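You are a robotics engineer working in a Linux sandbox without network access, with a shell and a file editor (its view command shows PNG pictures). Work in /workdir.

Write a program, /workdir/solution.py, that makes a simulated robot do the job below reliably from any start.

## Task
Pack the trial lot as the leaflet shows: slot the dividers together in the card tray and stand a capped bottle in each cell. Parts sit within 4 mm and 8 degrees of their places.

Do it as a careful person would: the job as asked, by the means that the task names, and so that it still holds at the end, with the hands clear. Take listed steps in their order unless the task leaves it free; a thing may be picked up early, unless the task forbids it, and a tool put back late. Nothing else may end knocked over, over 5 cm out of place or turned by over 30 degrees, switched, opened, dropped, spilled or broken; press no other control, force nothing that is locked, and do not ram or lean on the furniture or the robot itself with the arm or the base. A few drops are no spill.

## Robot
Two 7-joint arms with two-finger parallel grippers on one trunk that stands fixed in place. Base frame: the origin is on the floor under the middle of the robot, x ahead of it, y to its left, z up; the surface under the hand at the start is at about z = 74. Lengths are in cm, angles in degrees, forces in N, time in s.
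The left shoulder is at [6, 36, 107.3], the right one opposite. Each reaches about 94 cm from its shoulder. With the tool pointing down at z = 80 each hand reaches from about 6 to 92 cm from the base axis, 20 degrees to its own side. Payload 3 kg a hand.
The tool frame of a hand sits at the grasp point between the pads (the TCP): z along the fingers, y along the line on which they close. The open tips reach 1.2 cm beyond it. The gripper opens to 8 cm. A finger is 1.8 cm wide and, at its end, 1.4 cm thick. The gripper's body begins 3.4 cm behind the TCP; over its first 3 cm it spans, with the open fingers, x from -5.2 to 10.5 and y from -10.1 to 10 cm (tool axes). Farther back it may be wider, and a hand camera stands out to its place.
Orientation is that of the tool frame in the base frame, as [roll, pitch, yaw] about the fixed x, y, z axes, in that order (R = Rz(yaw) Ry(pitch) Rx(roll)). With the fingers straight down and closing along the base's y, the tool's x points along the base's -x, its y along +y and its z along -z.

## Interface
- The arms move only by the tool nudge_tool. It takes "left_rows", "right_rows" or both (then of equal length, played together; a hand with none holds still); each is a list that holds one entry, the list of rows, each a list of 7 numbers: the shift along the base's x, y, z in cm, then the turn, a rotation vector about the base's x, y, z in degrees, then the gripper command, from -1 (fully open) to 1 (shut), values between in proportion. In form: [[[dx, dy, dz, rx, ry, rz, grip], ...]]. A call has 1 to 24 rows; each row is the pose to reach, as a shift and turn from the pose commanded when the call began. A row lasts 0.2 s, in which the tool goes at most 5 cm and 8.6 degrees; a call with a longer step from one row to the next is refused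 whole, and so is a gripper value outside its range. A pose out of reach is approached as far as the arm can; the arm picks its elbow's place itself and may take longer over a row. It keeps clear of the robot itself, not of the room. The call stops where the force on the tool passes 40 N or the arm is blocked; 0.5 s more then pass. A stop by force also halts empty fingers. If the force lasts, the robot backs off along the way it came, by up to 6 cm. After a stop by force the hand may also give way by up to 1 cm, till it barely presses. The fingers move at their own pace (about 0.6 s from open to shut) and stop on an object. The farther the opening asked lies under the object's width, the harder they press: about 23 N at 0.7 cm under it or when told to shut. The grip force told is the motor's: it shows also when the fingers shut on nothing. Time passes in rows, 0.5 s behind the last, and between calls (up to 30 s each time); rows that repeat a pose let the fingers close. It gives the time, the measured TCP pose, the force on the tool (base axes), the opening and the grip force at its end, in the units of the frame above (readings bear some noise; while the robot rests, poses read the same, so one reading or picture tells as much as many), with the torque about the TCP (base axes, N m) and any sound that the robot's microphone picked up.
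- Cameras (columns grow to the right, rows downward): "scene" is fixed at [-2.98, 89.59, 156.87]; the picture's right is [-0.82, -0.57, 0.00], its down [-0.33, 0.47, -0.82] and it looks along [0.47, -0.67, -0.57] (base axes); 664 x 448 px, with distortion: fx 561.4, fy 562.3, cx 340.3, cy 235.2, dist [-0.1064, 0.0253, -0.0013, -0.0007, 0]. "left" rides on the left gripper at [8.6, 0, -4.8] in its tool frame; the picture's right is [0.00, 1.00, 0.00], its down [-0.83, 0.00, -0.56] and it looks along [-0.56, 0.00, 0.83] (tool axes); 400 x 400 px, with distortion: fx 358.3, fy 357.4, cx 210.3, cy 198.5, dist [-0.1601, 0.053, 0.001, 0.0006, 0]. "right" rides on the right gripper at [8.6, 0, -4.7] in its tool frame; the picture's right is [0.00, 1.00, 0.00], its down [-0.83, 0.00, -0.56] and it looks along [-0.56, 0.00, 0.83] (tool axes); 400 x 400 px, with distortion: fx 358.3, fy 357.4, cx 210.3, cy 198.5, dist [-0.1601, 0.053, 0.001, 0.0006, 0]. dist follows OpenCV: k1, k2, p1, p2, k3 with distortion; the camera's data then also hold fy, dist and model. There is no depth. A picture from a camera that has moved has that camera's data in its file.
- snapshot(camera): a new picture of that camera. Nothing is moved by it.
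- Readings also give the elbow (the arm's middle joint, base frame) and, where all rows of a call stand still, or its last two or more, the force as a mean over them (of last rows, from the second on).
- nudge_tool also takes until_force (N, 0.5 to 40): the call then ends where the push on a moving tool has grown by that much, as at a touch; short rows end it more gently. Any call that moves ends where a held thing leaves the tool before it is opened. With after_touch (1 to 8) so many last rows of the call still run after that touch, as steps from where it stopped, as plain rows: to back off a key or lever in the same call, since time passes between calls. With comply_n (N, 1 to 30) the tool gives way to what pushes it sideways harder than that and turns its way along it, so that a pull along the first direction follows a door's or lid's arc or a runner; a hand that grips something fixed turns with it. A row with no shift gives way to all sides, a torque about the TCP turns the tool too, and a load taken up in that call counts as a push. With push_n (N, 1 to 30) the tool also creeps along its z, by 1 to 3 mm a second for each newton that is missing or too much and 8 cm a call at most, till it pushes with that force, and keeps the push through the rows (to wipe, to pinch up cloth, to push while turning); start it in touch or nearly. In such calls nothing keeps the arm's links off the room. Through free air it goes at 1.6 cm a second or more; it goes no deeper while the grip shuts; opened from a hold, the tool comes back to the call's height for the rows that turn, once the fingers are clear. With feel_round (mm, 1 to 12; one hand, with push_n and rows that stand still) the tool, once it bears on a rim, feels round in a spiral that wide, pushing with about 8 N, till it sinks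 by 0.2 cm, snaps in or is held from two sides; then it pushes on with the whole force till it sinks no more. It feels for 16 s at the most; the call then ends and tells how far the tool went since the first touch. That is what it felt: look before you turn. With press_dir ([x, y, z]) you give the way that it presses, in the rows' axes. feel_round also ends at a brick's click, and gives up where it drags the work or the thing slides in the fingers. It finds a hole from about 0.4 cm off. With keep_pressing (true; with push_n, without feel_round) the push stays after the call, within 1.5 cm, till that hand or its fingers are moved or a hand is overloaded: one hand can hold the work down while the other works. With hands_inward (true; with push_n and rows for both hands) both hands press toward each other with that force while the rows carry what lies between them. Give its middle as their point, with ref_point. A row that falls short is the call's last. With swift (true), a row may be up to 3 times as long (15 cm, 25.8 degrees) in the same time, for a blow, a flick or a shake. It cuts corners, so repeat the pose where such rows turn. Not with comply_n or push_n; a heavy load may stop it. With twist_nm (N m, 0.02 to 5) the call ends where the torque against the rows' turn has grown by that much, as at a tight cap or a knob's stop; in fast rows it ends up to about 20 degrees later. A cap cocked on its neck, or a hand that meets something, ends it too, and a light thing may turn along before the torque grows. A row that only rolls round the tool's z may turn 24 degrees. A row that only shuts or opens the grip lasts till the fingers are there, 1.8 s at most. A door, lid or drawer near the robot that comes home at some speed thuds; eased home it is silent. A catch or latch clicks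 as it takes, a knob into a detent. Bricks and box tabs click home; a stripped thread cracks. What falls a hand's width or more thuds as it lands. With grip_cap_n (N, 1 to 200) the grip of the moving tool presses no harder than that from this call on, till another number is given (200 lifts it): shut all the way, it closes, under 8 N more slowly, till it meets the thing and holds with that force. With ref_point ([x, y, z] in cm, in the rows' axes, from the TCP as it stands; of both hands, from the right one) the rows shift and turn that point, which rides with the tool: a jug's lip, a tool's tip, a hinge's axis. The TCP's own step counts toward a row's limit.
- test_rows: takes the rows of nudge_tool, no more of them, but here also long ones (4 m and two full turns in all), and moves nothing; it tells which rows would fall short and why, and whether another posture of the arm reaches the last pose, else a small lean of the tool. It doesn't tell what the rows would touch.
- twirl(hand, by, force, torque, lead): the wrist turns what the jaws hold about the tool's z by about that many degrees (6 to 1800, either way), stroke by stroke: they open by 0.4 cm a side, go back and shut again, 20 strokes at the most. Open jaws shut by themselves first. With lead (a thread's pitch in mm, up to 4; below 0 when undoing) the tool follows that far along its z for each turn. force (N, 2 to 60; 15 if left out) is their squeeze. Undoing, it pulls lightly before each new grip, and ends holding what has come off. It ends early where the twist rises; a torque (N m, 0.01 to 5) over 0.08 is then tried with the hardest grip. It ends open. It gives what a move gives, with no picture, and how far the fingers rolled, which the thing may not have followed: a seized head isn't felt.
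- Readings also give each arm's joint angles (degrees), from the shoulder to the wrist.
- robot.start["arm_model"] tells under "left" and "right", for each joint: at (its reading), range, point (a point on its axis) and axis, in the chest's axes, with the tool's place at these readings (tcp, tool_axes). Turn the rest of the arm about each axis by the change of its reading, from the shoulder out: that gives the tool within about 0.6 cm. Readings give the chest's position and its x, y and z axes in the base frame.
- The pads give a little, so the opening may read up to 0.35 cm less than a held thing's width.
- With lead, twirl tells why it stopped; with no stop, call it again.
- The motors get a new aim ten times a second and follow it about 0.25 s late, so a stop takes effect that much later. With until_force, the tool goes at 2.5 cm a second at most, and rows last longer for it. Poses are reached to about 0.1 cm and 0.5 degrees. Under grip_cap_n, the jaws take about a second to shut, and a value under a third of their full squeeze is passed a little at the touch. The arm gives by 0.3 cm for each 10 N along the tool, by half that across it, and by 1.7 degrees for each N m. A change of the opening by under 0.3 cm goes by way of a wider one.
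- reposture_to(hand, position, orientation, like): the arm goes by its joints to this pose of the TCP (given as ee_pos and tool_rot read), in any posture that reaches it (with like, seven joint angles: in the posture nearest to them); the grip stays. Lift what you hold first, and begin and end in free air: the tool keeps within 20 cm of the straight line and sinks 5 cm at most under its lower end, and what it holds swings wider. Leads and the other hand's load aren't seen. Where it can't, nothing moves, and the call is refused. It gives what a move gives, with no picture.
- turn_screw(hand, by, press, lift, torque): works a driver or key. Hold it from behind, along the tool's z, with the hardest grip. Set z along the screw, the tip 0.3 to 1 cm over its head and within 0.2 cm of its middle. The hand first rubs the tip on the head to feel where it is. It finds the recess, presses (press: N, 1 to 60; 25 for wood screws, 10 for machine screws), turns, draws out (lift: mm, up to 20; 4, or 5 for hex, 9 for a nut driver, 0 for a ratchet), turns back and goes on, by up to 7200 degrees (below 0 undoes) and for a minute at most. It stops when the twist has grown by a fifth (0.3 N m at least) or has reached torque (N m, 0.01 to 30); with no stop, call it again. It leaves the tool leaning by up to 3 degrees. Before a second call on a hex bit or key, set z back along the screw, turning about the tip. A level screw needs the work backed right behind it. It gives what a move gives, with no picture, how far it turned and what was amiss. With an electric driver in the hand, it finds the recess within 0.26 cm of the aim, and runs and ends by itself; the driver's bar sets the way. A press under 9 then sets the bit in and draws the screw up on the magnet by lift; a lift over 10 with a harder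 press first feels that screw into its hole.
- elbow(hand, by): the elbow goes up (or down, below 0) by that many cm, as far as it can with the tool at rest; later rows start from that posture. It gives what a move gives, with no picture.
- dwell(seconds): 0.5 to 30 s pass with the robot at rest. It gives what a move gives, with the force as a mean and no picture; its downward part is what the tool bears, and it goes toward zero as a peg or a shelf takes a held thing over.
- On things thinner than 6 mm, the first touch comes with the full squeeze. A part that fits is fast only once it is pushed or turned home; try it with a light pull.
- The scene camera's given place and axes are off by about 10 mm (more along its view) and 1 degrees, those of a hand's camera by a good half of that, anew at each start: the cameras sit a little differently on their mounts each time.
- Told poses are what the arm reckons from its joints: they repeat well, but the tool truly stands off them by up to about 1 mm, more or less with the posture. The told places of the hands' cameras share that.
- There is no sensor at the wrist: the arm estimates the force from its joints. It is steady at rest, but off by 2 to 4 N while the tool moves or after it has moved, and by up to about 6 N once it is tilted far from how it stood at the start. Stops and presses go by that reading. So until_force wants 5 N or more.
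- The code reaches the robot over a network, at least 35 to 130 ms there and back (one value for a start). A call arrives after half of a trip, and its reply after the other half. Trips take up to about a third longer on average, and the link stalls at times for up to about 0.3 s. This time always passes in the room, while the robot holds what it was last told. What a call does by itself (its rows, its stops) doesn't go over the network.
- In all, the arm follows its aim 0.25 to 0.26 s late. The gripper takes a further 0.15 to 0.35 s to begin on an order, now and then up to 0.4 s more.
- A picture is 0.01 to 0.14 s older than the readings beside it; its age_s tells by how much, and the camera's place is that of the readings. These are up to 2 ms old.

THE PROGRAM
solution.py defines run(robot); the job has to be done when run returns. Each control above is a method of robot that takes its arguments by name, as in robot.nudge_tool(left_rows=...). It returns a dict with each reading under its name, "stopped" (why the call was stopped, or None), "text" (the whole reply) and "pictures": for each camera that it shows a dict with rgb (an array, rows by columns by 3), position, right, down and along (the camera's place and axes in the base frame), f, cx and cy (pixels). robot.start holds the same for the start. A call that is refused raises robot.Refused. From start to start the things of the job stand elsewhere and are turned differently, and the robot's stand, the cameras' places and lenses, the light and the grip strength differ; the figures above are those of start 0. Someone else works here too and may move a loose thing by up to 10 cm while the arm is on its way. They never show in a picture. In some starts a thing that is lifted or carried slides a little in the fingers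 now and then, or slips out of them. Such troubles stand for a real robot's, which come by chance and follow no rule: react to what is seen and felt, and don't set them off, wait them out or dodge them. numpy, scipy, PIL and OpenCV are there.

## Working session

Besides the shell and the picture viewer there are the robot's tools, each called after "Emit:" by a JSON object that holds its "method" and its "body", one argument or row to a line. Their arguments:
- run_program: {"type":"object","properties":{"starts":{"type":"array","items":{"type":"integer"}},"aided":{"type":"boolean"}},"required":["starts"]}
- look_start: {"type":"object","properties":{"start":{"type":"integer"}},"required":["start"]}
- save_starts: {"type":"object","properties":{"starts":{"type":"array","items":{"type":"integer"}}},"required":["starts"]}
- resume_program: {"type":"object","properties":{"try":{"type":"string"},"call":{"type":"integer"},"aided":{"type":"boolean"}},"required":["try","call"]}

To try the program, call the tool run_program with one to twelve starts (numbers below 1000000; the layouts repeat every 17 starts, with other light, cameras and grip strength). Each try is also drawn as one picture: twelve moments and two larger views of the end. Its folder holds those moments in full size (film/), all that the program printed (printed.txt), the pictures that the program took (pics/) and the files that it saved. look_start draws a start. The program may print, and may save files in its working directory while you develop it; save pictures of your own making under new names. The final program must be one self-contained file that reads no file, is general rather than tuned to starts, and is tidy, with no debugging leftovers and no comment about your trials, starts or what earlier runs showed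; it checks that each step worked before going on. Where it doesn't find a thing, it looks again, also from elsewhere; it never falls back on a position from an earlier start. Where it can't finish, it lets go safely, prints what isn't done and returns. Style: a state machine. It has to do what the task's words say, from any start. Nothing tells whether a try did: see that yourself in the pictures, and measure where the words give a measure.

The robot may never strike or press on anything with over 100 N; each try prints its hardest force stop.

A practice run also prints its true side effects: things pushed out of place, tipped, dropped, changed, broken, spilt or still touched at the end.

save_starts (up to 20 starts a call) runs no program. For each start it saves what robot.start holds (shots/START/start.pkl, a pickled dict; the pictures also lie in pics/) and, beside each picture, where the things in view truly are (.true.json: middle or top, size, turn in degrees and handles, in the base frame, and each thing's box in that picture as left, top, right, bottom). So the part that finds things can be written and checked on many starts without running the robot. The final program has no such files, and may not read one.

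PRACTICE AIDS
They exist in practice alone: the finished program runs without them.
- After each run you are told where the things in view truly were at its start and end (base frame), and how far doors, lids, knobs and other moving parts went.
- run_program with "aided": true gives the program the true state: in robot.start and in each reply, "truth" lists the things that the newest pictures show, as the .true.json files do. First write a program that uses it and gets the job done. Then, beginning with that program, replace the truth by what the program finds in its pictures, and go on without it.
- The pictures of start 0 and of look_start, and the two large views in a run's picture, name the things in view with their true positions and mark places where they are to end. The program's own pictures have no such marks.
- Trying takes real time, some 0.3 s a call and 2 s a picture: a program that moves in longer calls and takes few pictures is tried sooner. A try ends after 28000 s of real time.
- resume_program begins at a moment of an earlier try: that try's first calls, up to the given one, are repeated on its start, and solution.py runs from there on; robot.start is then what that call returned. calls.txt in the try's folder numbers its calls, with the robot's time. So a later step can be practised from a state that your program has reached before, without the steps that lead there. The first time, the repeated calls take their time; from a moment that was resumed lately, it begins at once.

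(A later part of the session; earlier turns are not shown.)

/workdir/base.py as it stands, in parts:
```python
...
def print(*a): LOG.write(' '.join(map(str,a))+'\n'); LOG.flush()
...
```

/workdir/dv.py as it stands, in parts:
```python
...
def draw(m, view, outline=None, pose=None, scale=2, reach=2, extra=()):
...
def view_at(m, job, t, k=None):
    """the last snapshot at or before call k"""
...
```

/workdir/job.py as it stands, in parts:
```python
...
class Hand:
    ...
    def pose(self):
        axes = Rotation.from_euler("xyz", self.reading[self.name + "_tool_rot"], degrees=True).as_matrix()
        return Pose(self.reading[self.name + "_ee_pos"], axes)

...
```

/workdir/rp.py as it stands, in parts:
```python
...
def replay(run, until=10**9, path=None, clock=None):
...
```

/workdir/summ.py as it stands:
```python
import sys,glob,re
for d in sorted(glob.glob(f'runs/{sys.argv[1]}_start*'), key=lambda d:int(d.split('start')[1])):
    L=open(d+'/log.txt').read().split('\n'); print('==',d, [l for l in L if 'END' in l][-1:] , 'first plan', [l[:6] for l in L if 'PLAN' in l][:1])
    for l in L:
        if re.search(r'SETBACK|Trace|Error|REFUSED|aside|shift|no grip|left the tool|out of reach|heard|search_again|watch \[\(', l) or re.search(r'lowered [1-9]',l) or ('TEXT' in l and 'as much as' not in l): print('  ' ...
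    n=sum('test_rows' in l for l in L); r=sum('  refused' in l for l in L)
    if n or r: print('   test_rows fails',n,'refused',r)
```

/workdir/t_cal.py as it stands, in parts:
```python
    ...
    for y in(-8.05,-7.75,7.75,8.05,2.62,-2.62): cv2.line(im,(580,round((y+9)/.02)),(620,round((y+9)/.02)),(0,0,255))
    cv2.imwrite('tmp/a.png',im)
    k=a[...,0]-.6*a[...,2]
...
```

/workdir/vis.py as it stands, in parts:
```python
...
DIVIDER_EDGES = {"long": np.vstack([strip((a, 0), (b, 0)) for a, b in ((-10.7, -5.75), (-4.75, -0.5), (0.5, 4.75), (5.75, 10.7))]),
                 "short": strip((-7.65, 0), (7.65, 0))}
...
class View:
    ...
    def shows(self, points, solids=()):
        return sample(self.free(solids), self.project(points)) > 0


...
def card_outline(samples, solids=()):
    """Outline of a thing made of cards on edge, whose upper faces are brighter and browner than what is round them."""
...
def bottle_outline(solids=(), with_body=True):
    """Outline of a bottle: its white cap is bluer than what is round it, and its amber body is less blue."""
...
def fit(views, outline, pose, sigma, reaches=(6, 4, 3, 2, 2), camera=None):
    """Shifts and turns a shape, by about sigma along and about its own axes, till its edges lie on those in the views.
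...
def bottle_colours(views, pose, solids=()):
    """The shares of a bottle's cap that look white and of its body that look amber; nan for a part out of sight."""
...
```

Emit:
{"method": "run_program", "body": {
  "starts": [0,2,3,4,5,7,9,10,11,12,13,16],
  "aided": true
}}

```text
start 0: the program ran to its end; ended at 690 s after 461 calls; force stops 0; side effects: none; picture: runs/009_start0/film.png
truly, at the start (base frame, cm): card tray middle [55.8, -2.1, 77.4], turned -76.0 degrees; short divider middle [54.3, 34.0, 77.7], turned -125.0 degrees; short divider middle [57.2, 32.0, 77.7], turned -125.0 degrees; short divider middle [60.2, 29.9, 77.7], turned -125.0 degrees; long divider middle [63.1, 27.8, 77.7], turned -125.0 degrees; long divider middle [66.1, 25.7, 77.7], turned -125.0 degrees; capped bottle middle [68.7, -28.7, 78.4], turned -97.0 degrees; capped bottle middle [49.2, -25.3, 78.4], turned -100.0 degrees; capped bottle middle [50.8, -42.1, 78.4], turned -82.0 degrees; capped bottle middle [58.8, -54.7, 78.4], turned 163.0 degrees; capped bottle middle [61.6, -37.2, 78.4], turned 2.0 degrees; capped bottle middle [69.5, -51.9, 78.4], turned 97.0 degrees; capped bottle middle [73.9, -14.4, 78.6], turned 38.0 degrees; capped bottle middle [86.3, -50.4, 78.4], turned 153.0 degrees; capped bottle middle [75.5, -32.3, 78.4], turned -9.0 degrees; capped bottle middle [83.5, -35.9, 78.4], turned -80.0 degrees
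truly, at the end (base frame, cm): card tray middle [55.8, -2.2, 77.4], turned -76.0 degrees; short divider middle [54.6, 2.8, 77.5], turned -166.0 degrees; short divider middle [55.8, -2.3, 77.5], turned -166.0 degrees; short divider middle [57.1, -7.4, 77.5], turned -166.0 degrees; long divider middle [53.2, -2.9, 77.5], turned -76.0 degrees; long divider middle [58.3, -1.6, 77.5], turned -76.0 degrees; capped bottle middle [62.8, -8.6, 79.0], turned -52.0 degrees; capped bottle middle [51.4, -6.0, 79.0], turned -77.0 degrees; capped bottle middle [48.8, 4.1, 79.0], turned -37.0 degrees; capped bottle middle [53.9, 5.5, 79.0], turned -152.0 degrees; capped bottle middle [55.2, 0.3, 79.0], turned 25.0 degrees; capped bottle middle [56.5, -4.7, 79.0], turned 142.0 degrees; capped bottle middle [59.0, 6.7, 79.0], turned 61.0 degrees; capped bottle middle [57.8, -9.8, 79.0], turned -161.0 degrees; capped bottle middle [61.6, -3.5, 79.0], turned 13.0 degrees; capped bottle middle [60.2, 1.6, 79.0], turned -58.0 degrees
The five dividers and twelve bottles are in the tray.

start 2: the program did not end by itself; ended at 103 s after 84 calls; force stops 0; side effects: none; picture: runs/009_start2/film.png
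truly, at the start (base frame, cm): card tray middle [80.8, 5.2, 77.4], turned -89.0 degrees; short divider middle [63.8, 30.9, 77.7], turned -82.0 degrees; short divider middle [67.3, 31.4, 77.7], turned -82.0 degrees; short divider middle [70.9, 31.9, 77.7], turned -82.0 degrees; long divider middle [74.5, 32.4, 77.7], turned -82.0 degrees; long divider middle [78.0, 32.9, 77.7], turned -82.0 degrees; capped bottle middle [86.4, -15.4, 78.4], turned 55.0 degrees; capped bottle middle [54.1, -39.1, 78.4], turned 151.0 degrees; capped bottle middle [74.7, -30.5, 78.4], turned -26.0 degrees; capped bottle middle [52.4, -11.1, 78.4], turned 164.0 degrees; capped bottle middle [83.4, -38.4, 78.4], turned 142.0 degrees; capped bottle middle [65.0, -48.4, 78.4], turned -88.0 degrees; capped bottle middle [63.9, -7.1, 78.6], turned -103.0 degrees; capped bottle middle [73.3, -22.8, 78.4], turned 75.0 degrees; capped bottle middle [67.4, -39.8, 78.4], turned 146.0 degrees; capped bottle middle [64.2, 5.3, 78.6], turned -20.0 degrees
truly, at the end (base frame, cm): card tray middle [80.8, 5.2, 77.4], turned -89.0 degrees; short divider middle [63.8, 30.9, 77.7], turned -82.0 degrees; short divider middle [67.3, 31.4, 77.7], turned -82.0 degrees; short divider middle [70.9, 31.9, 77.7], turned -82.0 degrees; long divider middle [74.5, 32.4, 77.7], turned -82.0 degrees; long divider middle [78.0, 32.9, 77.7], turned -82.0 degrees; capped bottle middle [86.4, -15.4, 78.4], turned 55.0 degrees; capped bottle middle [54.1, -39.1, 78.4], turned 151.0 degrees; capped bottle middle [74.7, -30.5, 78.4], turned -26.0 degrees; capped bottle middle [52.4, -11.1, 78.4], turned 164.0 degrees; capped bottle middle [83.4, -38.4, 78.4], turned 142.0 degrees; capped bottle middle [65.0, -48.4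, 78.4], turned -88.0 degrees; capped bottle middle [63.9, -7.1, 78.6], turned -103.0 degrees; capped bottle middle [73.3, -22.8, 78.4], turned 75.0 degrees; capped bottle middle [67.4, -39.8, 78.4], turned 146.0 degrees; capped bottle middle [64.2, 5.3, 78.6], turned -20.0 degrees

start 3: the program ran to its end; ended at 918 s after 536 calls; force stops 0; side effects: none; picture: runs/009_start3/film.png
truly, at the start (base frame, cm): card tray middle [78.4, 2.6, 77.4], turned -178.0 degrees; short divider middle [69.6, 23.5, 77.7], turned -88.0 degrees; short divider middle [73.2, 23.6, 77.7], turned -88.0 degrees; short divider middle [76.8, 23.7, 77.7], turned -88.0 degrees; long divider middle [80.4, 23.9, 77.7], turned -88.0 degrees; long divider middle [84.0, 24.0, 77.7], turned -88.0 degrees; capped bottle middle [56.9, 7.5, 78.6], turned 17.0 degrees; capped bottle middle [52.8, -55.9, 78.4], turned 167.0 degrees; capped bottle middle [60.9, -21.7, 78.6], turned -155.0 degrees; capped bottle middle [69.2, -39.1, 78.4], turned -139.0 degrees; capped bottle middle [90.3, -47.6, 78.4], turned -75.0 degrees; capped bottle middle [55.9, -29.4, 78.4], turned 152.0 degrees; capped bottle middle [74.0, -12.5, 78.6], turned 179.0 degrees; capped bottle middle [59.4, -9.6, 78.6], turned -162.0 degrees; capped bottle middle [73.9, -23.2, 78.5], turned 10.0 degrees; capped bottle middle [80.7, -31.9, 78.4], turned -83.0 degrees
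truly, at the end (base frame, cm): card tray middle [72.4, 2.6, 77.4], turned -179.0 degrees; short divider middle [67.2, 2.5, 77.5], turned -89.0 degrees; short divider middle [72.4, 2.6, 77.5], turned -89.0 degrees; short divider middle [77.7, 2.7, 77.5], turned -90.0 degrees; long divider middle [72.4, 5.2, 77.5], turned 1.0 degrees; long divider middle [72.5, -0.1, 77.5], turned 1.0 degrees; capped bottle middle [75.2, 7.9, 79.0], turned 16.0 degrees; capped bottle middle [52.8, -55.9, 78.4], turned 167.0 degrees; capped bottle middle [60.9, -21.7, 78.6], turned -155.0 degrees; capped bottle middle [69.2, -39.1, 78.4], turned -139.0 degrees; capped bottle middle [90.3, -47.6, 78.4], turned -75.0 degrees; capped bottle middle [55.9, -29.4, 78.4], turned 152.0 degrees; capped bottle middle [74.0, -12.5, 78.6], turned 179.0 degrees; capped bottle middle [80.2, 7.9, 79.0], turned -140.0 degrees; capped bottle middle [69.6, 7.9, 79.0], turned 11.0 degrees; capped bottle middle [80.7, -31.9, 78.4], turned -83.0 degrees
Not done, as a part is not where it was seen. Still to be packed: bottle, bottle, bottle, bottle, bottle, bottle, bottle, bottle, bottle.

start 4: the program ran to its end; ended at 1032 s after 704 calls; force stops 0; side effects: none; picture: runs/009_start4/film.png
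truly, at the start (base frame, cm): card tray middle [51.7, 0.5, 77.4], turned -120.0 degrees; short divider middle [34.2, 28.3, 77.7], turned -83.0 degrees; short divider middle [37.8, 28.8, 77.7], turned -83.0 degrees; short divider middle [41.3, 29.2, 77.7], turned -83.0 degrees; long divider middle [44.9, 29.7, 77.7], turned -83.0 degrees; long divider middle [48.5, 30.1, 77.7], turned -83.0 degrees; capped bottle middle [43.9, -25.2, 78.4], turned -134.0 degrees; capped bottle middle [33.8, -35.2, 78.4], turned -71.0 degrees; capped bottle middle [32.0, -12.5, 78.4], turned 161.0 degrees; capped bottle middle [62.4, -32.1, 78.4], turned 61.0 degrees; capped bottle middle [34.2, -25.9, 78.4], turned -169.0 degrees; capped bottle middle [53.8, -18.4, 78.6], turned 9.0 degrees; capped bottle middle [63.9, -47.3, 78.4], turned 134.0 degrees; capped bottle middle [54.9, -40.0, 78.4], turned -111.0 degrees; capped bottle middle [35.2, -44.0, 78.4], turned -55.0 degrees; capped bottle middle [81.3, -32.8, 78.4], turned -161.0 degrees
truly, at the end (base frame, cm): card tray middle [52.2, 0.8, 77.4], turned -120.0 degrees; short divider middle [49.6, -3.8, 77.5], turned -30.0 degrees; short divider middle [52.3, 0.8, 77.5], turned -29.0 degrees; short divider middle [54.9, 5.3, 77.5], turned -30.0 degrees; long divider middle [49.9, 2.1, 77.5], turned -120.0 degrees; long divider middle [54.5, -0.5, 77.5], turned -120.0 degrees; capped bottle middle [53.0, -8.6, 79.0], turned -65.0 degrees; capped bottle middle [48.3, -6.0, 79.0], turned -157.0 degrees; capped bottle middle [49.0, 5.5, 79.0], turned -71.0 degrees; capped bottle middle [51.5, 10.3, 79.0], turned -154.0 degrees; capped bottle middle [60.7, 5.0, 79.0], turned 61.0 degrees; capped bottle middle [50.8, -1.6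, 79.0], turned -170.0 degrees; capped bottle middle [55.5, -4.1, 79.0], turned -14.0 degrees; capped bottle middle [46.4, 1.1, 79.0], turned -114.0 degrees; capped bottle middle [58.1, 0.6, 79.0], turned -110.0 degrees; capped bottle middle [53.6, 3.2, 79.0], turned -32.0 degrees
Not done, as no part for the next seat was found within reach. Still to be packed: bottle.

start 5: the program ran to its end; ended at 723 s after 446 calls; force stops 0; side effects: none; picture: runs/009_start5/film.png
truly, at the start (base frame, cm): card tray middle [58.9, 5.7, 77.4], turned -95.0 degrees; short divider middle [61.1, 32.9, 77.7], turned -61.0 degrees; short divider middle [64.3, 34.6, 77.7], turned -61.0 degrees; short divider middle [67.4, 36.4, 77.7], turned -61.0 degrees; long divider middle [70.6, 38.2, 77.7], turned -61.0 degrees; long divider middle [73.7, 39.9, 77.7], turned -61.0 degrees; capped bottle middle [48.9, -36.8, 78.4], turned -27.0 degrees; capped bottle middle [49.7, -16.7, 78.4], turned 157.0 degrees; capped bottle middle [42.1, -8.5, 78.4], turned 75.0 degrees; capped bottle middle [40.7, 1.3, 78.4], turned -104.0 degrees; capped bottle middle [66.6, -28.3, 78.4], turned 52.0 degrees; capped bottle middle [57.6, -33.9, 78.4], turned -9.0 degrees; capped bottle middle [73.7, 5.5, 78.5], turned -34.0 degrees; capped bottle middle [48.7, -46.7, 78.4], turned 163.0 degrees; capped bottle middle [86.4, -30.3, 78.4], turned 41.0 degrees; capped bottle middle [44.3, -25.2, 78.4], turned 37.0 degrees
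truly, at the end (base frame, cm): card tray middle [59.1, 5.9, 77.4], turned -95.0 degrees; short divider middle [59.5, 11.1, 77.5], turned -5.0 degrees; short divider middle [59.1, 5.9, 77.5], turned -4.0 degrees; short divider middle [58.6, 0.7, 77.5], turned -5.0 degrees; long divider middle [56.4, 6.1, 77.5], turned -95.0 degrees; long divider middle [61.7, 5.7, 77.5], turned -95.0 degrees; capped bottle middle [59.0, 3.4, 79.0], turned -5.0 degrees; capped bottle middle [53.3, -1.4, 79.0], turned 157.0 degrees; capped bottle middle [54.1, 8.9, 79.0], turned 75.0 degrees; capped bottle middle [54.6, 14.2, 79.0], turned -105.0 degrees; capped bottle middle [59.4, 8.5, 79.0], turned 52.0 degrees; capped bottle middle [63.7, -2.2, 79.0], turned -9.0 degrees; capped bottle middle [59.5, 13.6, 79.0], turned -34.0 degrees; capped bottle middle [58.5, -1.8, 79.0], turned -174.0 degrees; capped bottle middle [64.6, 8.1, 79.0], turned 64.0 degrees; capped bottle middle [53.7, 3.8, 79.0], turned 37.0 degrees
The five dividers and twelve bottles are in the tray.

start 7: the program ran to its end; ended at 698 s after 443 calls; force stops 0; side effects: none; picture: runs/009_start7/film.png
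truly, at the start (base frame, cm): card tray middle [57.0, 3.4, 77.4], turned 91.0 degrees; short divider middle [44.2, 25.1, 77.7], turned -65.0 degrees; short divider middle [47.5, 26.6, 77.7], turned -65.0 degrees; short divider middle [50.7, 28.1, 77.7], turned -65.0 degrees; long divider middle [54.0, 29.6, 77.7], turned -65.0 degrees; long divider middle [57.3, 31.1, 77.7], turned -65.0 degrees; capped bottle middle [38.0, 6.9, 78.4], turned -28.0 degrees; capped bottle middle [50.0, -31.2, 78.4], turned -99.0 degrees; capped bottle middle [41.2, -23.0, 78.4], turned -96.0 degrees; capped bottle middle [41.6, -6.8, 78.6], turned 180.0 degrees; capped bottle middle [56.0, -19.4, 78.4], turned 176.0 degrees; capped bottle middle [61.4, -39.1, 78.4], turned 114.0 degrees; capped bottle middle [48.0, -21.1, 78.4], turned -97.0 degrees; capped bottle middle [40.0, -35.8, 78.4], turned 39.0 degrees; capped bottle middle [70.2, -20.4, 78.4], turned -94.0 degrees; capped bottle middle [46.0, -47.1, 78.4], turned -55.0 degrees
truly, at the end (base frame, cm): card tray middle [57.1, 3.3, 77.4], turned 91.0 degrees; short divider middle [57.2, -2.0, 77.5], turned 2.0 degrees; short divider middle [57.1, 3.3, 77.5], turned 2.0 degrees; short divider middle [57.0, 8.5, 77.5], turned 2.0 degrees; long divider middle [54.4, 3.2, 77.5], turned -89.0 degrees; long divider middle [59.7, 3.4, 77.5], turned -89.0 degrees; capped bottle middle [51.8, 10.9, 79.0], turned -28.0 degrees; capped bottle middle [52.1, -4.7, 79.0], turned -77.0 degrees; capped bottle middle [51.9, 5.9, 79.0], turned -96.0 degrees; capped bottle middle [57.0, 11.1, 79.0], turned -157.0 degrees; capped bottle middle [62.3, 6.2, 79.0], turned 176.0 degrees; capped bottle middle [62.5, -4.3, 79.0], turned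 136.0 degrees; capped bottle middle [57.2, 0.7, 79.0], turned -97.0 degrees; capped bottle middle [51.9, 0.6, 79.0], turned 61.0 degrees; capped bottle middle [62.1, 11.4, 79.0], turned -94.0 degrees; capped bottle middle [57.3, -4.5, 79.0], turned -10.0 degrees
The five dividers and twelve bottles are in the tray.

start 9: the program ran to its end; ended at 303 s after 241 calls; force stops 0; side effects: none; picture: runs/009_start9/film.png
truly, at the start (base frame, cm): card tray middle [57.1, 11.6, 77.4], turned 89.0 degrees; short divider middle [58.4, 43.9, 77.7], turned -94.0 degrees; short divider middle [62.0, 43.6, 77.7], turned -94.0 degrees; short divider middle [65.6, 43.4, 77.7], turned -94.0 degrees; long divider middle [69.2, 43.2, 77.7], turned -94.0 degrees; long divider middle [72.8, 42.9, 77.7], turned -94.0 degrees; capped bottle middle [42.1, -9.1, 78.4], turned 128.0 degrees; capped bottle middle [43.4, 10.2, 78.5], turned 12.0 degrees; capped bottle middle [50.8, -34.8, 78.4], turned -1.0 degrees; capped bottle middle [81.1, -26.6, 78.4], turned 155.0 degrees; capped bottle middle [71.5, -21.1, 78.4], turned 26.0 degrees; capped bottle middle [42.3, -17.2, 78.4], turned -165.0 degrees; capped bottle middle [75.6, 19.0, 78.4], turned -162.0 degrees; capped bottle middle [51.0, -16.8, 78.4], turned 35.0 degrees; capped bottle middle [67.3, -33.7, 78.4], turned 85.0 degrees; capped bottle middle [78.6, -7.9, 78.4], turned -46.0 degrees
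truly, at the end (base frame, cm): card tray middle [57.2, 11.6, 77.4], turned 89.0 degrees; short divider middle [58.4, 43.9, 77.7], turned -94.0 degrees; short divider middle [62.0, 43.6, 77.7], turned -94.0 degrees; short divider middle [65.6, 43.4, 77.7], turned -94.0 degrees; long divider middle [72.8, 42.9, 77.7], turned -94.0 degrees; capped bottle middle [42.1, -9.1, 78.4], turned 128.0 degrees; capped bottle middle [43.4, 10.2, 78.5], turned 12.0 degrees; capped bottle middle [50.8, -34.8, 78.4], turned -1.0 degrees; capped bottle middle [71.5, -21.1, 78.4], turned 26.0 degrees; capped bottle middle [42.3, -17.2, 78.4], turned -165.0 degrees; capped bottle middle [75.6, 19.0, 78.4], turned -162.0 degrees; capped bottle middle [51.0, -16.8, 78.4], turned 35.0 degrees; capped bottle middle [67.3, -33.7, 78.4], turned 85.0 degrees; capped bottle middle [42.4, -30.9, 78.4], turned -178.0 degrees; capped bottle middle [59.7, -13.6, 78.4], turned -75.0 degrees; divider stand middle [65.6, 43.4, 75.3], turned -94.0 degrees
Not done, as no part for the next seat was found within reach. Still to be packed: long, short, short, short, bottle, bottle, bottle, bottle, bottle, bottle, bottle, bottle, bottle, bottle, bottle, bottle.

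start 10: the program ran to its end; ended at 783 s after 522 calls; force stops 0; side effects: none; picture: runs/009_start10/film.png
truly, at the start (base frame, cm): card tray middle [63.0, 6.4, 77.4], turned 93.0 degrees; short divider middle [47.5, 30.8, 77.7], turned -63.0 degrees; short divider middle [50.7, 32.4, 77.7], turned -63.0 degrees; short divider middle [53.9, 34.1, 77.7], turned -63.0 degrees; long divider middle [57.1, 35.7, 77.7], turned -63.0 degrees; long divider middle [60.4, 37.3, 77.7], turned -63.0 degrees; capped bottle middle [40.1, 14.3, 78.4], turned -120.0 degrees; capped bottle middle [55.0, -23.8, 78.4], turned 132.0 degrees; capped bottle middle [45.6, -23.2, 78.4], turned 32.0 degrees; capped bottle middle [77.1, -4.1, 78.4], turned -77.0 degrees; capped bottle middle [65.1, -19.2, 78.4], turned -22.0 degrees; capped bottle middle [48.7, -0.2, 78.6], turned -76.0 degrees; capped bottle middle [54.7, -13.1, 78.5], turned 91.0 degrees; capped bottle middle [89.0, -18.4, 78.4], turned 101.0 degrees; capped bottle middle [64.1, -29.9, 78.4], turned 94.0 degrees; capped bottle middle [44.9, -13.2, 78.4], turned 68.0 degrees
truly, at the end (base frame, cm): card tray middle [63.4, 6.4, 77.4], turned 93.0 degrees; short divider middle [63.7, 1.3, 77.5], turned 4.0 degrees; short divider middle [63.4, 6.6, 77.5], turned 3.0 degrees; short divider middle [63.1, 11.7, 77.5], turned 4.0 degrees; long divider middle [60.8, 6.3, 77.5], turned -87.0 degrees; long divider middle [66.0, 6.7, 77.5], turned -86.0 degrees; capped bottle middle [63.0, 14.2, 79.0], turned -120.0 degrees; capped bottle middle [63.3, 9.2, 79.0], turned 130.0 degrees; capped bottle middle [58.1, 8.8, 79.0], turned 32.0 degrees; capped bottle middle [68.5, 9.6, 79.0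], turned -32.0 degrees; capped bottle middle [68.9, 4.2, 79.0], turned -23.0 degrees; capped bottle middle [68.3, 14.5, 79.0], turned -53.0 degrees; capped bottle middle [89.0, -18.4, 78.4], turned 101.0 degrees; capped bottle middle [64.0, -1.3, 79.0], turned 116.0 degrees; capped bottle middle [57.6, 14.1, 79.0], turned 69.0 degrees; capped bottle middle [69.2, -0.9, 79.0], turned -19.0 degrees
Not done, as no part for the next seat was found within reach. Still to be packed: bottle.

start 11: the program ran to its end; ended at 675 s after 414 calls; force stops 0; side effects: none; picture: runs/009_start11/film.png
truly, at the start (base frame, cm): card tray middle [59.8, 17.2, 77.4], turned 15.0 degrees; short divider middle [54.6, 46.7, 77.7], turned -126.0 degrees; short divider middle [57.5, 44.6, 77.7], turned -126.0 degrees; short divider middle [60.4, 42.5, 77.7], turned -126.0 degrees; long divider middle [63.3, 40.3, 77.7], turned -126.0 degrees; long divider middle [66.2, 38.2, 77.7], turned -126.0 degrees; capped bottle middle [79.9, 1.0, 78.4], turned -177.0 degrees; capped bottle middle [62.4, -23.3, 78.4], turned 21.0 degrees; capped bottle middle [44.7, -15.0, 78.4], turned 124.0 degrees; capped bottle middle [58.8, -1.6, 78.6], turned -18.0 degrees; capped bottle middle [48.8, -35.7, 78.4], turned 87.0 degrees; capped bottle middle [47.1, -4.3, 78.4], turned 164.0 degrees; capped bottle middle [60.0, -37.3, 78.4], turned 10.0 degrees; capped bottle middle [77.4, -15.0, 78.4], turned -167.0 degrees; capped bottle middle [85.6, -21.1, 78.4], turned 59.0 degrees; capped bottle middle [67.2, -5.2, 78.6], turned -24.0 degrees
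truly, at the end (base frame, cm): card tray middle [60.1, 17.3, 77.4], turned 14.0 degrees; short divider middle [55.1, 16.0, 77.5], turned 104.0 degrees; short divider middle [60.2, 17.3, 77.5], turned -75.0 degrees; short divider middle [65.3, 18.6, 77.5], turned -75.0 degrees; long divider middle [59.5, 19.9, 77.5], turned -166.0 degrees; long divider middle [60.8, 14.8, 77.5], turned -166.0 degrees; capped bottle middle [66.6, 24.3, 79.0], turned -154.0 degrees; capped bottle middle [59.1, 11.7, 79.0], turned 43.0 degrees; capped bottle middle [51.4, 20.4, 79.0], turned 124.0 degrees; capped bottle middle [67.8, 19.1, 79.0], turned 5.0 degrees; capped bottle middle [53.9, 10.4, 79.0], turned 109.0 degrees; capped bottle middle [52.6, 15.5, 79.0], turned 163.0 degrees; capped bottle middle [57.7, 16.6, 79.0], turned 38.0 degrees; capped bottle middle [64.2, 13.0, 79.0], turned -145.0 degrees; capped bottle middle [62.8, 18.1, 79.0], turned 81.0 degrees; capped bottle middle [69.2, 14.1, 79.0], turned -1.0 degrees
The five dividers and twelve bottles are in the tray.

start 12: the program ran to its end; ended at 309 s after 241 calls; force stops 0; side effects: none; picture: runs/009_start12/film.png
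truly, at the start (base frame, cm): card tray middle [60.2, 6.9, 77.4], turned -177.0 degrees; short divider middle [57.5, 32.8, 77.7], turned -74.0 degrees; short divider middle [61.0, 33.8, 77.7], turned -74.0 degrees; short divider middle [64.5, 34.8, 77.7], turned -74.0 degrees; long divider middle [67.9, 35.7, 77.7], turned -74.0 degrees; long divider middle [71.4, 36.7, 77.7], turned -74.0 degrees; capped bottle middle [49.1, -15.7, 78.4], turned 103.0 degrees; capped bottle middle [53.5, -41.4, 78.4], turned -160.0 degrees; capped bottle middle [42.7, -45.7, 78.4], turned 47.0 degrees; capped bottle middle [58.2, -15.9, 78.4], turned -14.0 degrees; capped bottle middle [67.6, -23.7, 78.4], turned -5.0 degrees; capped bottle middle [51.4, -27.6, 78.4], turned 20.0 degrees; capped bottle middle [86.1, -18.5, 78.4], turned -116.0 degrees; capped bottle middle [61.9, -38.3, 78.4], turned 15.0 degrees; capped bottle middle [40.1, -23.0, 78.4], turned -34.0 degrees; capped bottle middle [76.3, -27.5, 78.4], turned -32.0 degrees
truly, at the end (base frame, cm): card tray middle [60.2, 6.8, 77.4], turned -177.0 degrees; short divider middle [57.5, 32.8, 77.7], turned -74.0 degrees; short divider middle [61.0, 33.8, 77.7], turned -74.0 degrees; short divider middle [64.5, 34.8, 77.7], turned -74.0 degrees; long divider middle [60.1, 9.4, 77.5], turned 3.0 degrees; long divider middle [71.4, 36.7, 77.7], turned -74.0 degrees; capped bottle middle [49.1, -15.7, 78.4], turned 103.0 degrees; capped bottle middle [53.5, -41.4, 78.4], turned -160.0 degrees; capped bottle middle [42.7, -45.7, 78.4], turned 47.0 degrees; capped bottle middle [58.2, -15.9, 78.4], turned -14.0 degrees; capped bottle middle [67.6, -23.7, 78.4], turned -5.0 degrees; capped bottle middle [51.4, -27.6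, 78.4], turned 20.0 degrees; capped bottle middle [86.1, -18.5, 78.4], turned -116.0 degrees; capped bottle middle [61.9, -38.3, 78.4], turned 15.0 degrees; capped bottle middle [40.1, -23.0, 78.4], turned -34.0 degrees; capped bottle middle [76.3, -27.5, 78.4], turned -32.0 degrees
Not done, as no part for the next seat was found within reach. Still to be packed: long, short, short, short, bottle, bottle, bottle, bottle, bottle, bottle, bottle, bottle, bottle, bottle, bottle, bottle.

start 13: the program ran to its end; ended at 902 s after 643 calls; force stops 0; side effects: none; picture: runs/009_start13/film.png
truly, at the start (base frame, cm): card tray middle [45.0, -3.3, 77.4], turned -7.0 degrees; short divider middle [41.9, 26.0, 77.7], turned -70.0 degrees; short divider middle [45.3, 27.2, 77.7], turned -70.0 degrees; short divider middle [48.7, 28.5, 77.7], turned -70.0 degrees; long divider middle [52.1, 29.7, 77.7], turned -70.0 degrees; long divider middle [55.4, 31.0, 77.7], turned -70.0 degrees; capped bottle middle [52.6, -17.5, 78.6], turned 150.0 degrees; capped bottle middle [43.5, -17.7, 78.6], turned -90.0 degrees; capped bottle middle [54.7, -33.4, 78.4], turned -147.0 degrees; capped bottle middle [70.4, -29.2, 78.4], turned 133.0 degrees; capped bottle middle [54.1, -45.3, 78.4], turned 159.0 degrees; capped bottle middle [33.2, -25.4, 78.4], turned -1.0 degrees; capped bottle middle [68.3, -5.3, 78.4], turned 68.0 degrees; capped bottle middle [66.9, -46.0, 78.4], turned -8.0 degrees; capped bottle middle [36.7, -34.5, 78.4], turned -15.0 degrees; capped bottle middle [65.8, 3.7, 78.4], turned -12.0 degrees
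truly, at the end (base frame, cm): card tray middle [42.3, -3.5, 77.4], turned -7.0 degrees; short divider middle [37.1, -2.9, 77.5], turned -97.0 degrees; short divider middle [42.3, -3.5, 77.5], turned -97.0 degrees; short divider middle [47.5, -4.1, 77.5], turned -97.0 degrees; long divider middle [42.6, -0.9, 77.5], turned -7.0 degrees; long divider middle [42.0, -6.1, 77.5], turned -7.0 degrees; capped bottle middle [40.4, 2.0, 79.0], turned 149.0 degrees; capped bottle middle [44.4, -8.9, 79.0], turned -89.0 degrees; capped bottle middle [39.8, -3.1, 79.0], turned -148.0 degrees; capped bottle middle [45.0, -3.7, 79.0], turned 133.0 degrees; capped bottle middle [34.5, -2.5, 79.0], turned -178.0 degrees; capped bottle middle [35.1, 2.6, 79.0], turned 22.0 degrees; capped bottle middle [50.2, -4.5, 79.0], turned 69.0 degrees; capped bottle middle [66.9, -46.0, 78.4], turned -8.0 degrees; capped bottle middle [49.5, -9.8, 79.0], turned 7.0 degrees; capped bottle middle [50.7, 0.8, 79.0], turned -12.0 degrees
Not done, as no part for the next seat was found within reach. Still to be packed: bottle.

start 16: the program ran to its end; ended at 666 s after 409 calls; force stops 0; side effects: none; picture: runs/009_start16/film.png
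truly, at the start (base frame, cm): card tray middle [59.4, 10.9, 77.4], turned -13.0 degrees; short divider middle [49.2, 38.3, 77.7], turned -75.0 degrees; short divider middle [52.7, 39.2, 77.7], turned -75.0 degrees; short divider middle [56.2, 40.2, 77.7], turned -75.0 degrees; long divider middle [59.7, 41.1, 77.7], turned -75.0 degrees; long divider middle [63.1, 42.0, 77.7], turned -75.0 degrees; capped bottle middle [43.8, -25.4, 78.4], turned 120.0 degrees; capped bottle middle [58.8, -28.4, 78.4], turned -130.0 degrees; capped bottle middle [70.3, -34.1, 78.4], turned -15.0 degrees; capped bottle middle [39.0, 7.0, 78.4], turned 38.0 degrees; capped bottle middle [42.8, -40.1, 78.4], turned 144.0 degrees; capped bottle middle [67.4, -15.6, 78.4], turned -154.0 degrees; capped bottle middle [56.2, -9.6, 78.6], turned 162.0 degrees; capped bottle middle [43.4, -16.5, 78.4], turned 134.0 degrees; capped bottle middle [78.0, -31.2, 78.4], turned -78.0 degrees; capped bottle middle [57.8, -19.7, 78.4], turned -26.0 degrees
truly, at the end (base frame, cm): card tray middle [59.3, 10.8, 77.4], turned -13.0 degrees; short divider middle [54.3, 12.0, 77.5], turned -103.0 degrees; short divider middle [59.3, 10.8, 77.5], turned -103.0 degrees; short divider middle [64.5, 9.6, 77.5], turned -103.0 degrees; long divider middle [58.8, 8.2, 77.5], turned -13.0 degrees; long divider middle [60.0, 13.3, 77.5], turned -13.0 degrees; capped bottle middle [50.6, 7.4, 79.0], turned 120.0 degrees; capped bottle middle [58.1, 16.6, 79.0], turned -131.0 degrees; capped bottle middle [60.9, 5.1, 79.0], turned -15.0 degrees; capped bottle middle [68.3, 14.0, 79.0], turned 37.0 degrees; capped bottle middle [53.1, 17.7, 79.0], turned 144.0 degrees; capped bottle middle [62.1, 10.2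, 79.0], turned -155.0 degrees; capped bottle middle [65.8, 3.8, 79.0], turned 163.0 degrees; capped bottle middle [55.7, 6.3, 79.0], turned 134.0 degrees; capped bottle middle [63.3, 15.3, 79.0], turned -78.0 degrees; capped bottle middle [56.9, 11.5, 79.0], turned -25.0 degrees
The five dividers and twelve bottles are in the tray.
```

```bash
cd /workdir; python3 summ.py 009 | cut -c1-170 | awk '/^==/{n=0} {n++; if(n<14) print}'; tail -12 runs/009_start2/log.txt | cut -c1-200; cat runs/009_start2/printed.txt | tail
```

```text
== runs/009_start0 [' 689.6 END real 706 cpu 27 setbacks 1 trouble None'] first plan [' 117.1']
    427.2   watch [([76.5, -38.9, 76.4], 90, 51)] loose 7
    549.2 SETBACK find_moved a part is not where it was seen
    607.0 STATE search_again
== runs/009_start2 [] first plan []
== runs/009_start3 [' 918.4 END real 823 cpu 57 setbacks 26 trouble a part is not where it was seen'] first plan [' 185.6']
    152.1 shift [-6. -0. -0.] {0: 0, 8: 1, -8: 0, 15: 1, -12: 0, 21: 1, 27: 1}
    403.9 SETBACK find_moved a part is not where it was seen
    449.2 SETBACK find_moved a part is not where it was seen
    468.6 SETBACK find_moved a part is not where it was seen
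    487.6 SETBACK find_moved a part is not where it was seen
    506.8 SETBACK find_moved a part is not where it was seen
    525.9 SETBACK find_moved a part is not where it was seen
    545.3 SETBACK find_moved a part is not where it was seen
    564.2 SETBACK find_moved a part is not where it was seen
    583.8 SETBACK find_moved a part is not where it was seen
    602.6 SETBACK find_moved a part is not where it was seen
    622.2 SETBACK find_moved a part is not where it was seen
== runs/009_start4 ['1031.7 END real 1004 cpu 56 setbacks 6 trouble no part for the next seat was found within reach'] first plan [' 189.4']
    295.4 SETBACK find_moved a part is not where it was seen
    300.8 STATE search_again
    363.2 SETBACK find_moved a part is not where it was seen
    364.8 STATE search_again
    430.1 SETBACK find_moved a part is not where it was seen
    431.7 STATE search_again
    575.9     TEXT right [ 63.8 -47.2  93.5  15.4   0.3] [0.9, 0.9, -0.7] 3.05 ['stopped in row 10 (right hand): the held thing left the tool; the commanded pose is now t
    575.9 SETBACK find_lost a part keeps slipping from the fingers
    587.8   watch [([64.4, -54.1, 76.4], 91, 96)] loose 12
    690.1     TEXT right [52.9 -8.7 93.5 14.9  0.7] [-1.0, 1.0, 0.7] 3.02 ['heard: thud', 'stopped in row 10 (right hand): the held thing left the tool; the commanded pos
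    690.1 SETBACK find_lost a part keeps slipping from the fingers
    701.8   watch [([46.5, -15.8, 76.3], 87, 161)] loose 9
== runs/009_start5 [' 723.0 END real 723 cpu 24 setbacks 2 trouble None'] first plan [' 125.4']
    302.2     TEXT right [ 78.  -37.3  90.5  17.5  -0.1] [-0.3, 0.2, 1.3] 3.0 ['stopped in row 8 (right hand): the held thing left the tool; the commanded pose is now the
    302.2 SETBACK find_lost a part keeps slipping from the fingers
    414.2     TEXT right [ 66.6 -28.3  91.2  39.9  -0.2] [0.2, 1.0, 2.1] 3.02 ['stopped in row 8 (right hand): the held thing left the tool; the commanded pose is now the
    414.2 SETBACK find_lost a part keeps slipping from the fingers
== runs/009_start7 [' 697.5 END real 713 cpu 38 setbacks 0 trouble None'] first plan [' 180.8']
    454.2   watch [([51.3, -33.7, 76.4], 90, 98)] loose 8
== runs/009_start9 [' 302.5 END real 273 cpu 23 setbacks 0 trouble no part for the next seat was found within reach'] first plan [' 120.5']
    157.6 STATE search_again
    162.8   watch [([59.3, -13.1, 76.3], 90, 28)] loose 12
    201.2 STATE search_again
    249.5 STATE search_again
    297.6 STATE search_again
== runs/009_start10 [' 782.8 END real 783 cpu 29 setbacks 0 trouble no part for the next seat was found within reach'] first plan [' 126.0']
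    159.9   lowered 1.09 [ 0.03  0.01  0.94 -0.08  0.  ]
    626.9 STATE search_again
    677.4 STATE search_again
    727.1 STATE search_again
    777.8 STATE search_again
== runs/009_start11 [' 675.0 END real 692 cpu 24 setbacks 0 trouble None'] first plan [' 124.9']
== runs/009_start12 [' 309.4 END real 297 cpu 22 setbacks 0 trouble no part for the next seat was found within reach'] first plan [' 123.6']
    159.7 STATE search_again
    203.6 STATE search_again
    253.1 STATE search_again
    304.4 STATE search_again
== runs/009_start13 [' 901.9 END real 913 cpu 42 setbacks 10 trouble no part for the next seat was found within reach'] first plan [' 164.0']
    121.9 shift [-2.5 -0.  -0. ] {0: 1, 8: 1, -8: 1, 15: 1, -12: 1, 21: 1, 27: 1}
    353.7 SETBACK find_moved a part is not where it was seen
    428.0 SETBACK find_moved a part is not where it was seen
    439.3 SETBACK find_moved a part is not where it was seen
    450.5 SETBACK find_moved a part is not where it was seen
    458.2   watch [([47.4, -31.2, 76.4], 90, -36)] loose 9
    461.7 SETBACK find_moved a part is not where it was seen
    472.9 SETBACK find_moved a part is not where it was seen
    669.2 SETBACK find_moved a part is not where it was seen
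    725.6 STATE search_again
    778.9 SETBACK find_moved a part is not where it was seen
    782.8 STATE search_again
== runs/009_start16 [' 665.5 END real 648 cpu 21 setbacks 0 trouble None'] first plan [' 122.4']
    373.9   watch [([44.5, -23.5, 76.3], 90, 70)] loose 9
  67.5     pic 19
  67.5 calibrated right 7 0.81 [-0.48 -0.68  0.38] [-0.31  0.48  0.18] <err [ 0.01  0.11 -0.  ] 0.3>
  80.6     pic 20
  80.6 tray guess left 0.91 [79.8  5.6 79.4]
  84.0     pic 21
  86.5     pic 22
  90.4     pic 23
  94.3     pic 24
  98.0     pic 25
 102.9     pic 26
 102.9 calibrated left 7 0.89 [-0.01  0.81 -0.25] [-0.97 -0.36 -0.57] <err [-0.    0.05 -0.  ] 0.3>
 102.9 STATE find_parts
```

```bash
cd /workdir && for s in 9 12; do echo == $s; grep -v "pic \|STATE\|as much as" runs/009_start$s/log.txt | awk '$1>115 && $1<160' | cut -c1-220 | head -24; done; echo == 3;  grep -v "pic \|STATE\|as much as" runs/009_start3/log.txt | awk '$1>390 && $1<490' | cut -c1-200; echo == 4;  grep -v "pic \|STATE\|as much as" runs/009_start4/log.txt | awk '$1>280 && $1<302' | cut -c1-200; echo == 13;  grep -v "pic \|STATE\|as much as" runs/009_start13/log.txt | grep -B2 "moved " | cut -c1-200 | head -40
```

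```text
== 9
 120.5 stand 0.97 0.98 [65.62 43.46 80.62] -93.6
 120.5   divider [-0.03 -7.2   0.  ] <err [0.03 0.04 0.02] 0.5>
 120.5   divider [ 0.01 -3.6   0.  ] <err [0.02 0.08 0.02] 0.4>
 120.5   divider [0.01 0.01 0.  ] <err [0.02 0.05 0.02] 0.4>
 120.5   divider [-0.   3.6  0. ] <err [0.   0.03 0.02] 0.4>
 120.5   divider [0.  7.2 0. ] <err [0.   0.11 0.02] 0.4>
 120.5   watch [] loose 12
 120.5 leaflet 570 [[85.3, -17.2, 74.0], [95.2, 26.3, 101.0]] bottles 12 [([43.0, 10.0], 3), ([60.0, -14.0], 0), ([42.0, -9.0], 1), ([76.0, 19.0], 0), ([79.0, -8.0], 0), ([42.0, -31.0], 0), ([51.0, -35.0], 0), ([51.0, -1
 120.5 PLAN 0 left long seat 0 [ 69.2  43.2  79.7 -93.6   0. ] [ 59.8  11.6  79.4 -90.7   0. ]
 132.6   sight [0.02 0.01 0.  ] 0.0 <err [0.03 0.04 0.02] 0.4>
 134.2   sight [ 0.01 -0.01  0.  ] 0.0 <err [0.04 0.04 0.02] 0.4>
 138.2   gripped 0.28 [-0.02 -0.01 -0.01 -0.19  0.1 ]
 145.0 fit_tray 0.96 203 [0.02 0.01] 0.0 <err [ 0.07  0.02 -0.  ] 0.3>
 146.8   entry [ 0.02 -0.03  8.01 -0.09  0.2 ] <err [ 0.02  0.07 -0.04] 0.2>
 151.9   lowered 0.22 [ 0.04  0.03  0.06  0.01 -0.2 ]
 157.6 fit_tray 0.99 383 [ 0.03 -0.05] 0.01 <err [ 0.02  0.05 -0.  ] 0.3>
 157.6   sitting [1.0, 1.0, 0.37] 189 [ 0.02 -0.05  0.05] 0.0 -0.0 <true [-0.03  0.05  0.05] tilt 0>
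== 12
 123.6 stand 0.99 0.99 [64.49 34.71 80.64] -74.4
 123.6   divider [ 0.   -7.21  0.  ] <err [ 0.05 -0.03  0.04] -0.4>
 123.6   divider [ 0.01 -3.6   0.  ] <err [ 0.03 -0.07  0.04] -0.4>
 123.6   divider [-0.  0.  0.] <err [-0.01 -0.09  0.04] -0.4>
 123.6   divider [-0.01  3.6   0.  ] <err [ 0.06 -0.02  0.04] -0.5>
 123.6   divider [0.  7.2 0. ] <err [ 0.03 -0.06  0.04] -0.5>
 123.6   watch [] loose 12
 123.6 leaflet 665 [[87.5, -16.2, 74.0], [86.5, 35.8, 101.0]] bottles 12 [([58.0, -16.0], 0), ([49.0, -16.0], 0), ([73.0, -11.0], 4), ([86.0, -18.0], 0), ([54.0, -41.0], 0), ([43.0, -46.0], 0), ([62.0, -38.0], 1), ([59.0
 123.6 PLAN 0 left long seat 0 [ 68.   35.7  79.7 -74.5   0. ] [60.   9.5 79.4  3.3  0. ]
 134.3   sight [-0.01 -0.    0.  ] 0.0 <err [ 0.04 -0.03  0.04] -0.4>
 136.2   sight [-0.  0.  0.] 0.0 <err [ 0.04 -0.02  0.04] -0.4>
 140.2   gripped 0.28 [-0.01 -0.05  0.03  0.05  0.1 ]
 147.0 fit_tray 0.97 202 [ 0.02 -0.02] -0.07 <err [ 0.02 -0.05 -0.  ] 0.3>
 148.7   entry [-0.03  0.08  8.02  0.12 -0.1 ] <err [ 0.03 -0.03 -0.03] 0.4>
 153.8   lowered 0.26 [ 0.06 -0.12  0.07  0.12 -0.1 ]
 159.7 fit_tray 0.97 350 [ 0.05 -0.14] 0.19 <err [ 0.07 -0.09 -0.  ] 0.5>
 159.7   sitting [0.94, 0.94, 0.39] 175 [-0.02 -0.05  0.11] 0.2 -0.0 <true [ 0.04 -0.03  0.05] tilt 0>
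== 3
 394.4 PLAN 7 right bottle seat 21 [ 90.3 -47.5  82.1 158.6  21. ] [ 69.7   7.7  82.7 136.1  20.7]
 402.5   moved 4.0 None [ 90.29 -47.53  78.36]
 403.9 SETBACK find_moved a part is not where it was seen
 413.0 PLAN 7 right bottle seat 0 [ 73.8 -23.2  82.2  46.1   0. ] [69.7  7.7 82.7 46.1  1.4]
 418.1   sight [ 0.01 -0.03 -0.01] 2.0 <err [-0.05  0.05  0.04] tilt 2>
 420.1   sight [ 0.04  0.02 -0.05] 1.9 <err [-0.01  0.07 -0.01] tilt 2>
 424.2   gripped 3.97 [-0.01  0.03  0.06 -0.22 -0.1 ]
 426.8   hold [0.6, 0.47] [ 0.24  0.02 -0.19] 0.2 <err [ 0.2   0.17 -0.12] tilt 2>
 430.6   hold [0.33, 0.11] [ 0.   -0.   -0.02] 0.0 <err [-0.01 -0.06  0.03] tilt 1>
 430.6 fit_tray 0.94 352 [0.01 0.07] 0.22 <err [ 0.03 -0.02 -0.  ] 0.3>
 432.1   entry [ 0.06  0.03  8.04 -0.05  0.07] <err [ 0.02 -0.07  0.04] tilt 1>
 437.1   lowered 0.28 [-0.06  0.06  0.12 -0.04  0.27]
 440.9 fit_tray 0.92 345 [-0.    0.05] 0.03 <err [ 0.02  0.03 -0.  ] 0.4>
 440.9   sitting [1.0, 0.38, 0.43] 60 [-0.19  0.1   0.07] 0.0 0.0 <true [-0.08  0.09 -0.  ] tilt 0>
 440.9 PLAN 8 right bottle seat 21 [ 90.3 -47.5  82.  158.9  21. ] [ 64.4   7.7  82.7 136.4  21. ]
 447.7   moved 4.0 None [ 90.3  -47.5   78.34]
 449.2 SETBACK find_moved a part is not where it was seen
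 458.1 PLAN 8 right bottle seat 21 [ 90.3 -47.6  82.  158.9  21. ] [ 64.4   7.7  82.7 136.4  21. ]
 467.2   moved 4.0 None [ 90.31 -47.54  78.35]
 468.6 SETBACK find_moved a part is not where it was seen
 477.6 PLAN 8 right bottle seat 21 [ 90.3 -47.5  82.  158.9  21. ] [ 64.4   7.7  82.7 136.4  20.9]
 486.2   moved 4.0 None [ 90.29 -47.53  78.34]
 487.6 SETBACK find_moved a part is not where it was seen
== 4
 280.1 fit_tray 0.91 620 [ 0.04 -0.08] -0.26 <err [-0.01  0.   -0.  ] -0.2>
 280.1   sitting [0.99, 0.99, 0.47] 162 [ 0.   -0.04  0.08] 0.2 0.2 <true [ 0.08 -0.05  0.05] tilt 0>
 284.1 PLAN 3 right short seat 0 [34.2 28.4 79.8 97.   0. ] [ 51.8   0.6  79.4 149.8   0. ]
 292.2   sight [-0.07 -0.02  0.  ] 0.0 <err [-0.07 -0.01  0.06] -0.2>
 293.9   moved None None [34.13 28.39 80.66]
 295.4 SETBACK find_moved a part is not where it was seen
 297.0     test_rows right hand would fall short: row 2 (row 2: the arm would meet the other arm; short by 14.0 cm and 9.0 degrees; no clear posture reaches the last pose from here; it does with the t
 297.0     test_rows right hand would fall short: row 2 (row 2: the arm would meet the other arm; short by 14.1 cm and 32.0 degrees; no clear posture reaches the last pose from here; it does with the 
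 297.0     test_rows right hand would fall short: row 2 (row 2: the arm would meet the other arm; short by 15.1 cm and 36.0 degrees; no clear posture reaches the last pose from here)
 297.0     test_rows right hand would fall short: row 2, 3 (row 2: the arm would meet the other arm; short by 5.0 cm and 22.0 degrees; no clear posture reaches the last pose from here; it does with th
 297.0     test_rows right hand would fall short: row 2, 3 (row 2: the arm would meet the other arm; short by 5.6 cm and 26.0 degrees; no clear posture reaches the last pose from here; it does with th
 297.0     test_rows right hand would fall short: row 2 (row 2: the arm would meet the other arm; short by 23.3 cm and 10.0 degrees; another posture of the arm reaches the last pose)
== 13
 345.4 PLAN 6 right bottle seat 0 [ 68.4 -17.1  82.1  38.5   0. ] [45.4  1.4 82.7 38.5  0.2]
 350.3   sight [-0.01 -0.01  0.  ] 0.1 <err [ 1.100e-01 -1.178e+01 -1.000e-02] tilt 0>
 352.1   moved None None [ 68.41 -17.08  78.39]
 353.7 SETBACK find_moved a part is not where it was seen
--
 418.1 PLAN 8 left bottle seat 0 [ 33.1 -25.4  82.1 -74.4   0. ] [ 35.    2.7  82.7 -51.9   0.1]
 424.6   sight [ 0.01 -0.01  0.05] 0.2 <err [-0.05  0.02  0.04] tilt 0>
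 426.4   moved None None [ 33.15 -25.38  78.44]
 428.0 SETBACK find_moved a part is not where it was seen
 431.9 PLAN 8 left bottle seat 0 [ 33.1 -25.4  82.1 -74.4   0. ] [ 35.    2.7  82.7 -51.9   0.3]
 435.8   sight [0.03 0.02 0.03] 0.2 <err [-0.07  0.04  0.03] tilt 0>
 437.6   moved None None [ 33.13 -25.36  78.43]
 439.3 SETBACK find_moved a part is not where it was seen
 443.2 PLAN 8 left bottle seat 0 [ 33.1 -25.4  82.1 -74.4   0. ] [ 35.    2.7  82.7 -51.9   0.2]
 447.0   sight [0.03 0.01 0.02] 0.2 <err [-0.07  0.03  0.02] tilt 0>
 448.8   moved None None [ 33.13 -25.37  78.42]
 450.5 SETBACK find_moved a part is not where it was seen
--
 458.2   watch [([47.4, -31.2, 76.4], 90, -36)] loose 9
 458.2   sight [ 0.02 -0.    0.07] 0.2 <err [-0.08  0.03  0.07] tilt 0>
 460.1   moved None None [ 33.12 -25.37  78.47]
 461.7 SETBACK find_moved a part is not where it was seen
 465.5 PLAN 8 left bottle seat 0 [ 33.1 -25.4  82.1 -74.4   0. ] [ 35.    2.7  82.7 -51.9   0.2]
 469.4   sight [-0.02  0.   -0.  ] 0.2 <err [-0.1   0.03  0.  ] tilt 0>
 471.3   moved None None [ 33.1  -25.37  78.4 ]
 472.9 SETBACK find_moved a part is not where it was seen
--
 661.4 PLAN 14 right bottle seat 0 [ 66.9 -45.9  82.1  15.6   0. ] [44.2 -9.  82.7 38.1 -0.1]
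 666.0   sight [-0.04 -0.03  0.07] 0.0 <err [-0.09  0.04  0.08] tilt 0>
 667.7   moved None None [ 66.81 -45.96  78.48]
 669.2 SETBACK find_moved a part is not where it was seen
--
 769.8 PLAN 16 right bottle seat 0 [ 66.9 -45.9  82.1  15.6   0. ] [33.9 -7.7 82.7 38.1  0.3]
 775.6   sight [-0.05  0.02  0.09] 0.1 <err [-0.08  0.07  0.09] tilt 0>
 777.3   moved None None [ 66.82 -45.93  78.49]
 778.9 SETBACK find_moved a part is not where it was seen
--
 827.5 PLAN 16 right bottle seat 0 [ 66.8 -45.9  82.1  15.6   0. ] [33.9 -7.7 82.7 38.1  0.1]
 833.7   sight [ 0.02  0.02 -0.03] 0.1 <err [-0.07  0.06  0.02] tilt 0>
 835.6   moved None None [ 66.83 -45.94  78.42]
```

```bash
cd /workdir && cat > tmp/a.py <<'EOF'
import sys; sys.path.insert(0,'/workdir')
import rp, dv, numpy as np, cv2
ims=[]
for run, clock in (('009_start3',402.5),('009_start4',293.9),('009_start13',426.4),('009_start13',667.7),('009_start13',352.1),('009_start13',458.2)):
    m, job, t = rp.replay(run, clock=clock)
    b = job.bench; v = dv.view_at(m, job, t); p = job.transfer.part
    o = m.bottle_outline() if p.kind is m.BOTTLE else m.card_outline(m.DIVIDER_EDGES[p.kind.name])
    r = m.fit([v], o, p.pose, (0.5,0.5,0.08,1.5,1.5,0) if p.kind is m.BOTTLE else (0.04,0.2,0,0,0,0.5), (9,6,4,3,2,2))
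    print(run, clock, r.share, r.count, m.bottle_colours([v], r.pose), v.shows(p.pose(m.CAP_CORE)).mean(), v.camera.white)
    ims.append(cv2.resize(dv.draw(m, v, o, p.pose), (520,520), interpolation=cv2.INTER_AREA)); del t
cv2.imwrite('tmp/a.png', np.vstack([np.hstack(ims[:3]), np.hstack(ims[3:])]))
EOF
time python3 tmp/a.py
```

```text
stop: end call 242
009_start3 402.5 0.9147592 77.75453 [np.float64(1.0), nan] 1.0 [180. 165. 148.]
stop: end call 192
009_start4 293.9 0.3375383 18.902145 [nan, np.float64(0.0)] 0.0 [158. 132. 113.]
stop: end call 273
009_start13 426.4 0.8240786 82.40786 [np.float64(0.2222222222222222), np.float64(1.0)] 1.0 [134. 124. 111.]
stop: end call 437
009_start13 667.7 0.6321254 63.844666 [np.float64(0.16666666666666666), np.float64(0.9285714285714286)] 1.0 [138. 128. 115.]
stop: end call 225
009_start13 352.1 0.060684953 6.189865 [np.float64(0.9444444444444444), np.float64(0.0)] 1.0 [138. 128. 115.]
stop: end call 304
009_start13 458.2 0.9992214 97.9237 [np.float64(1.0), np.float64(0.75)] 1.0 [134. 124. 111.]
real	2m44.438s
user	2m51.339s
sys	0m15.469s
```

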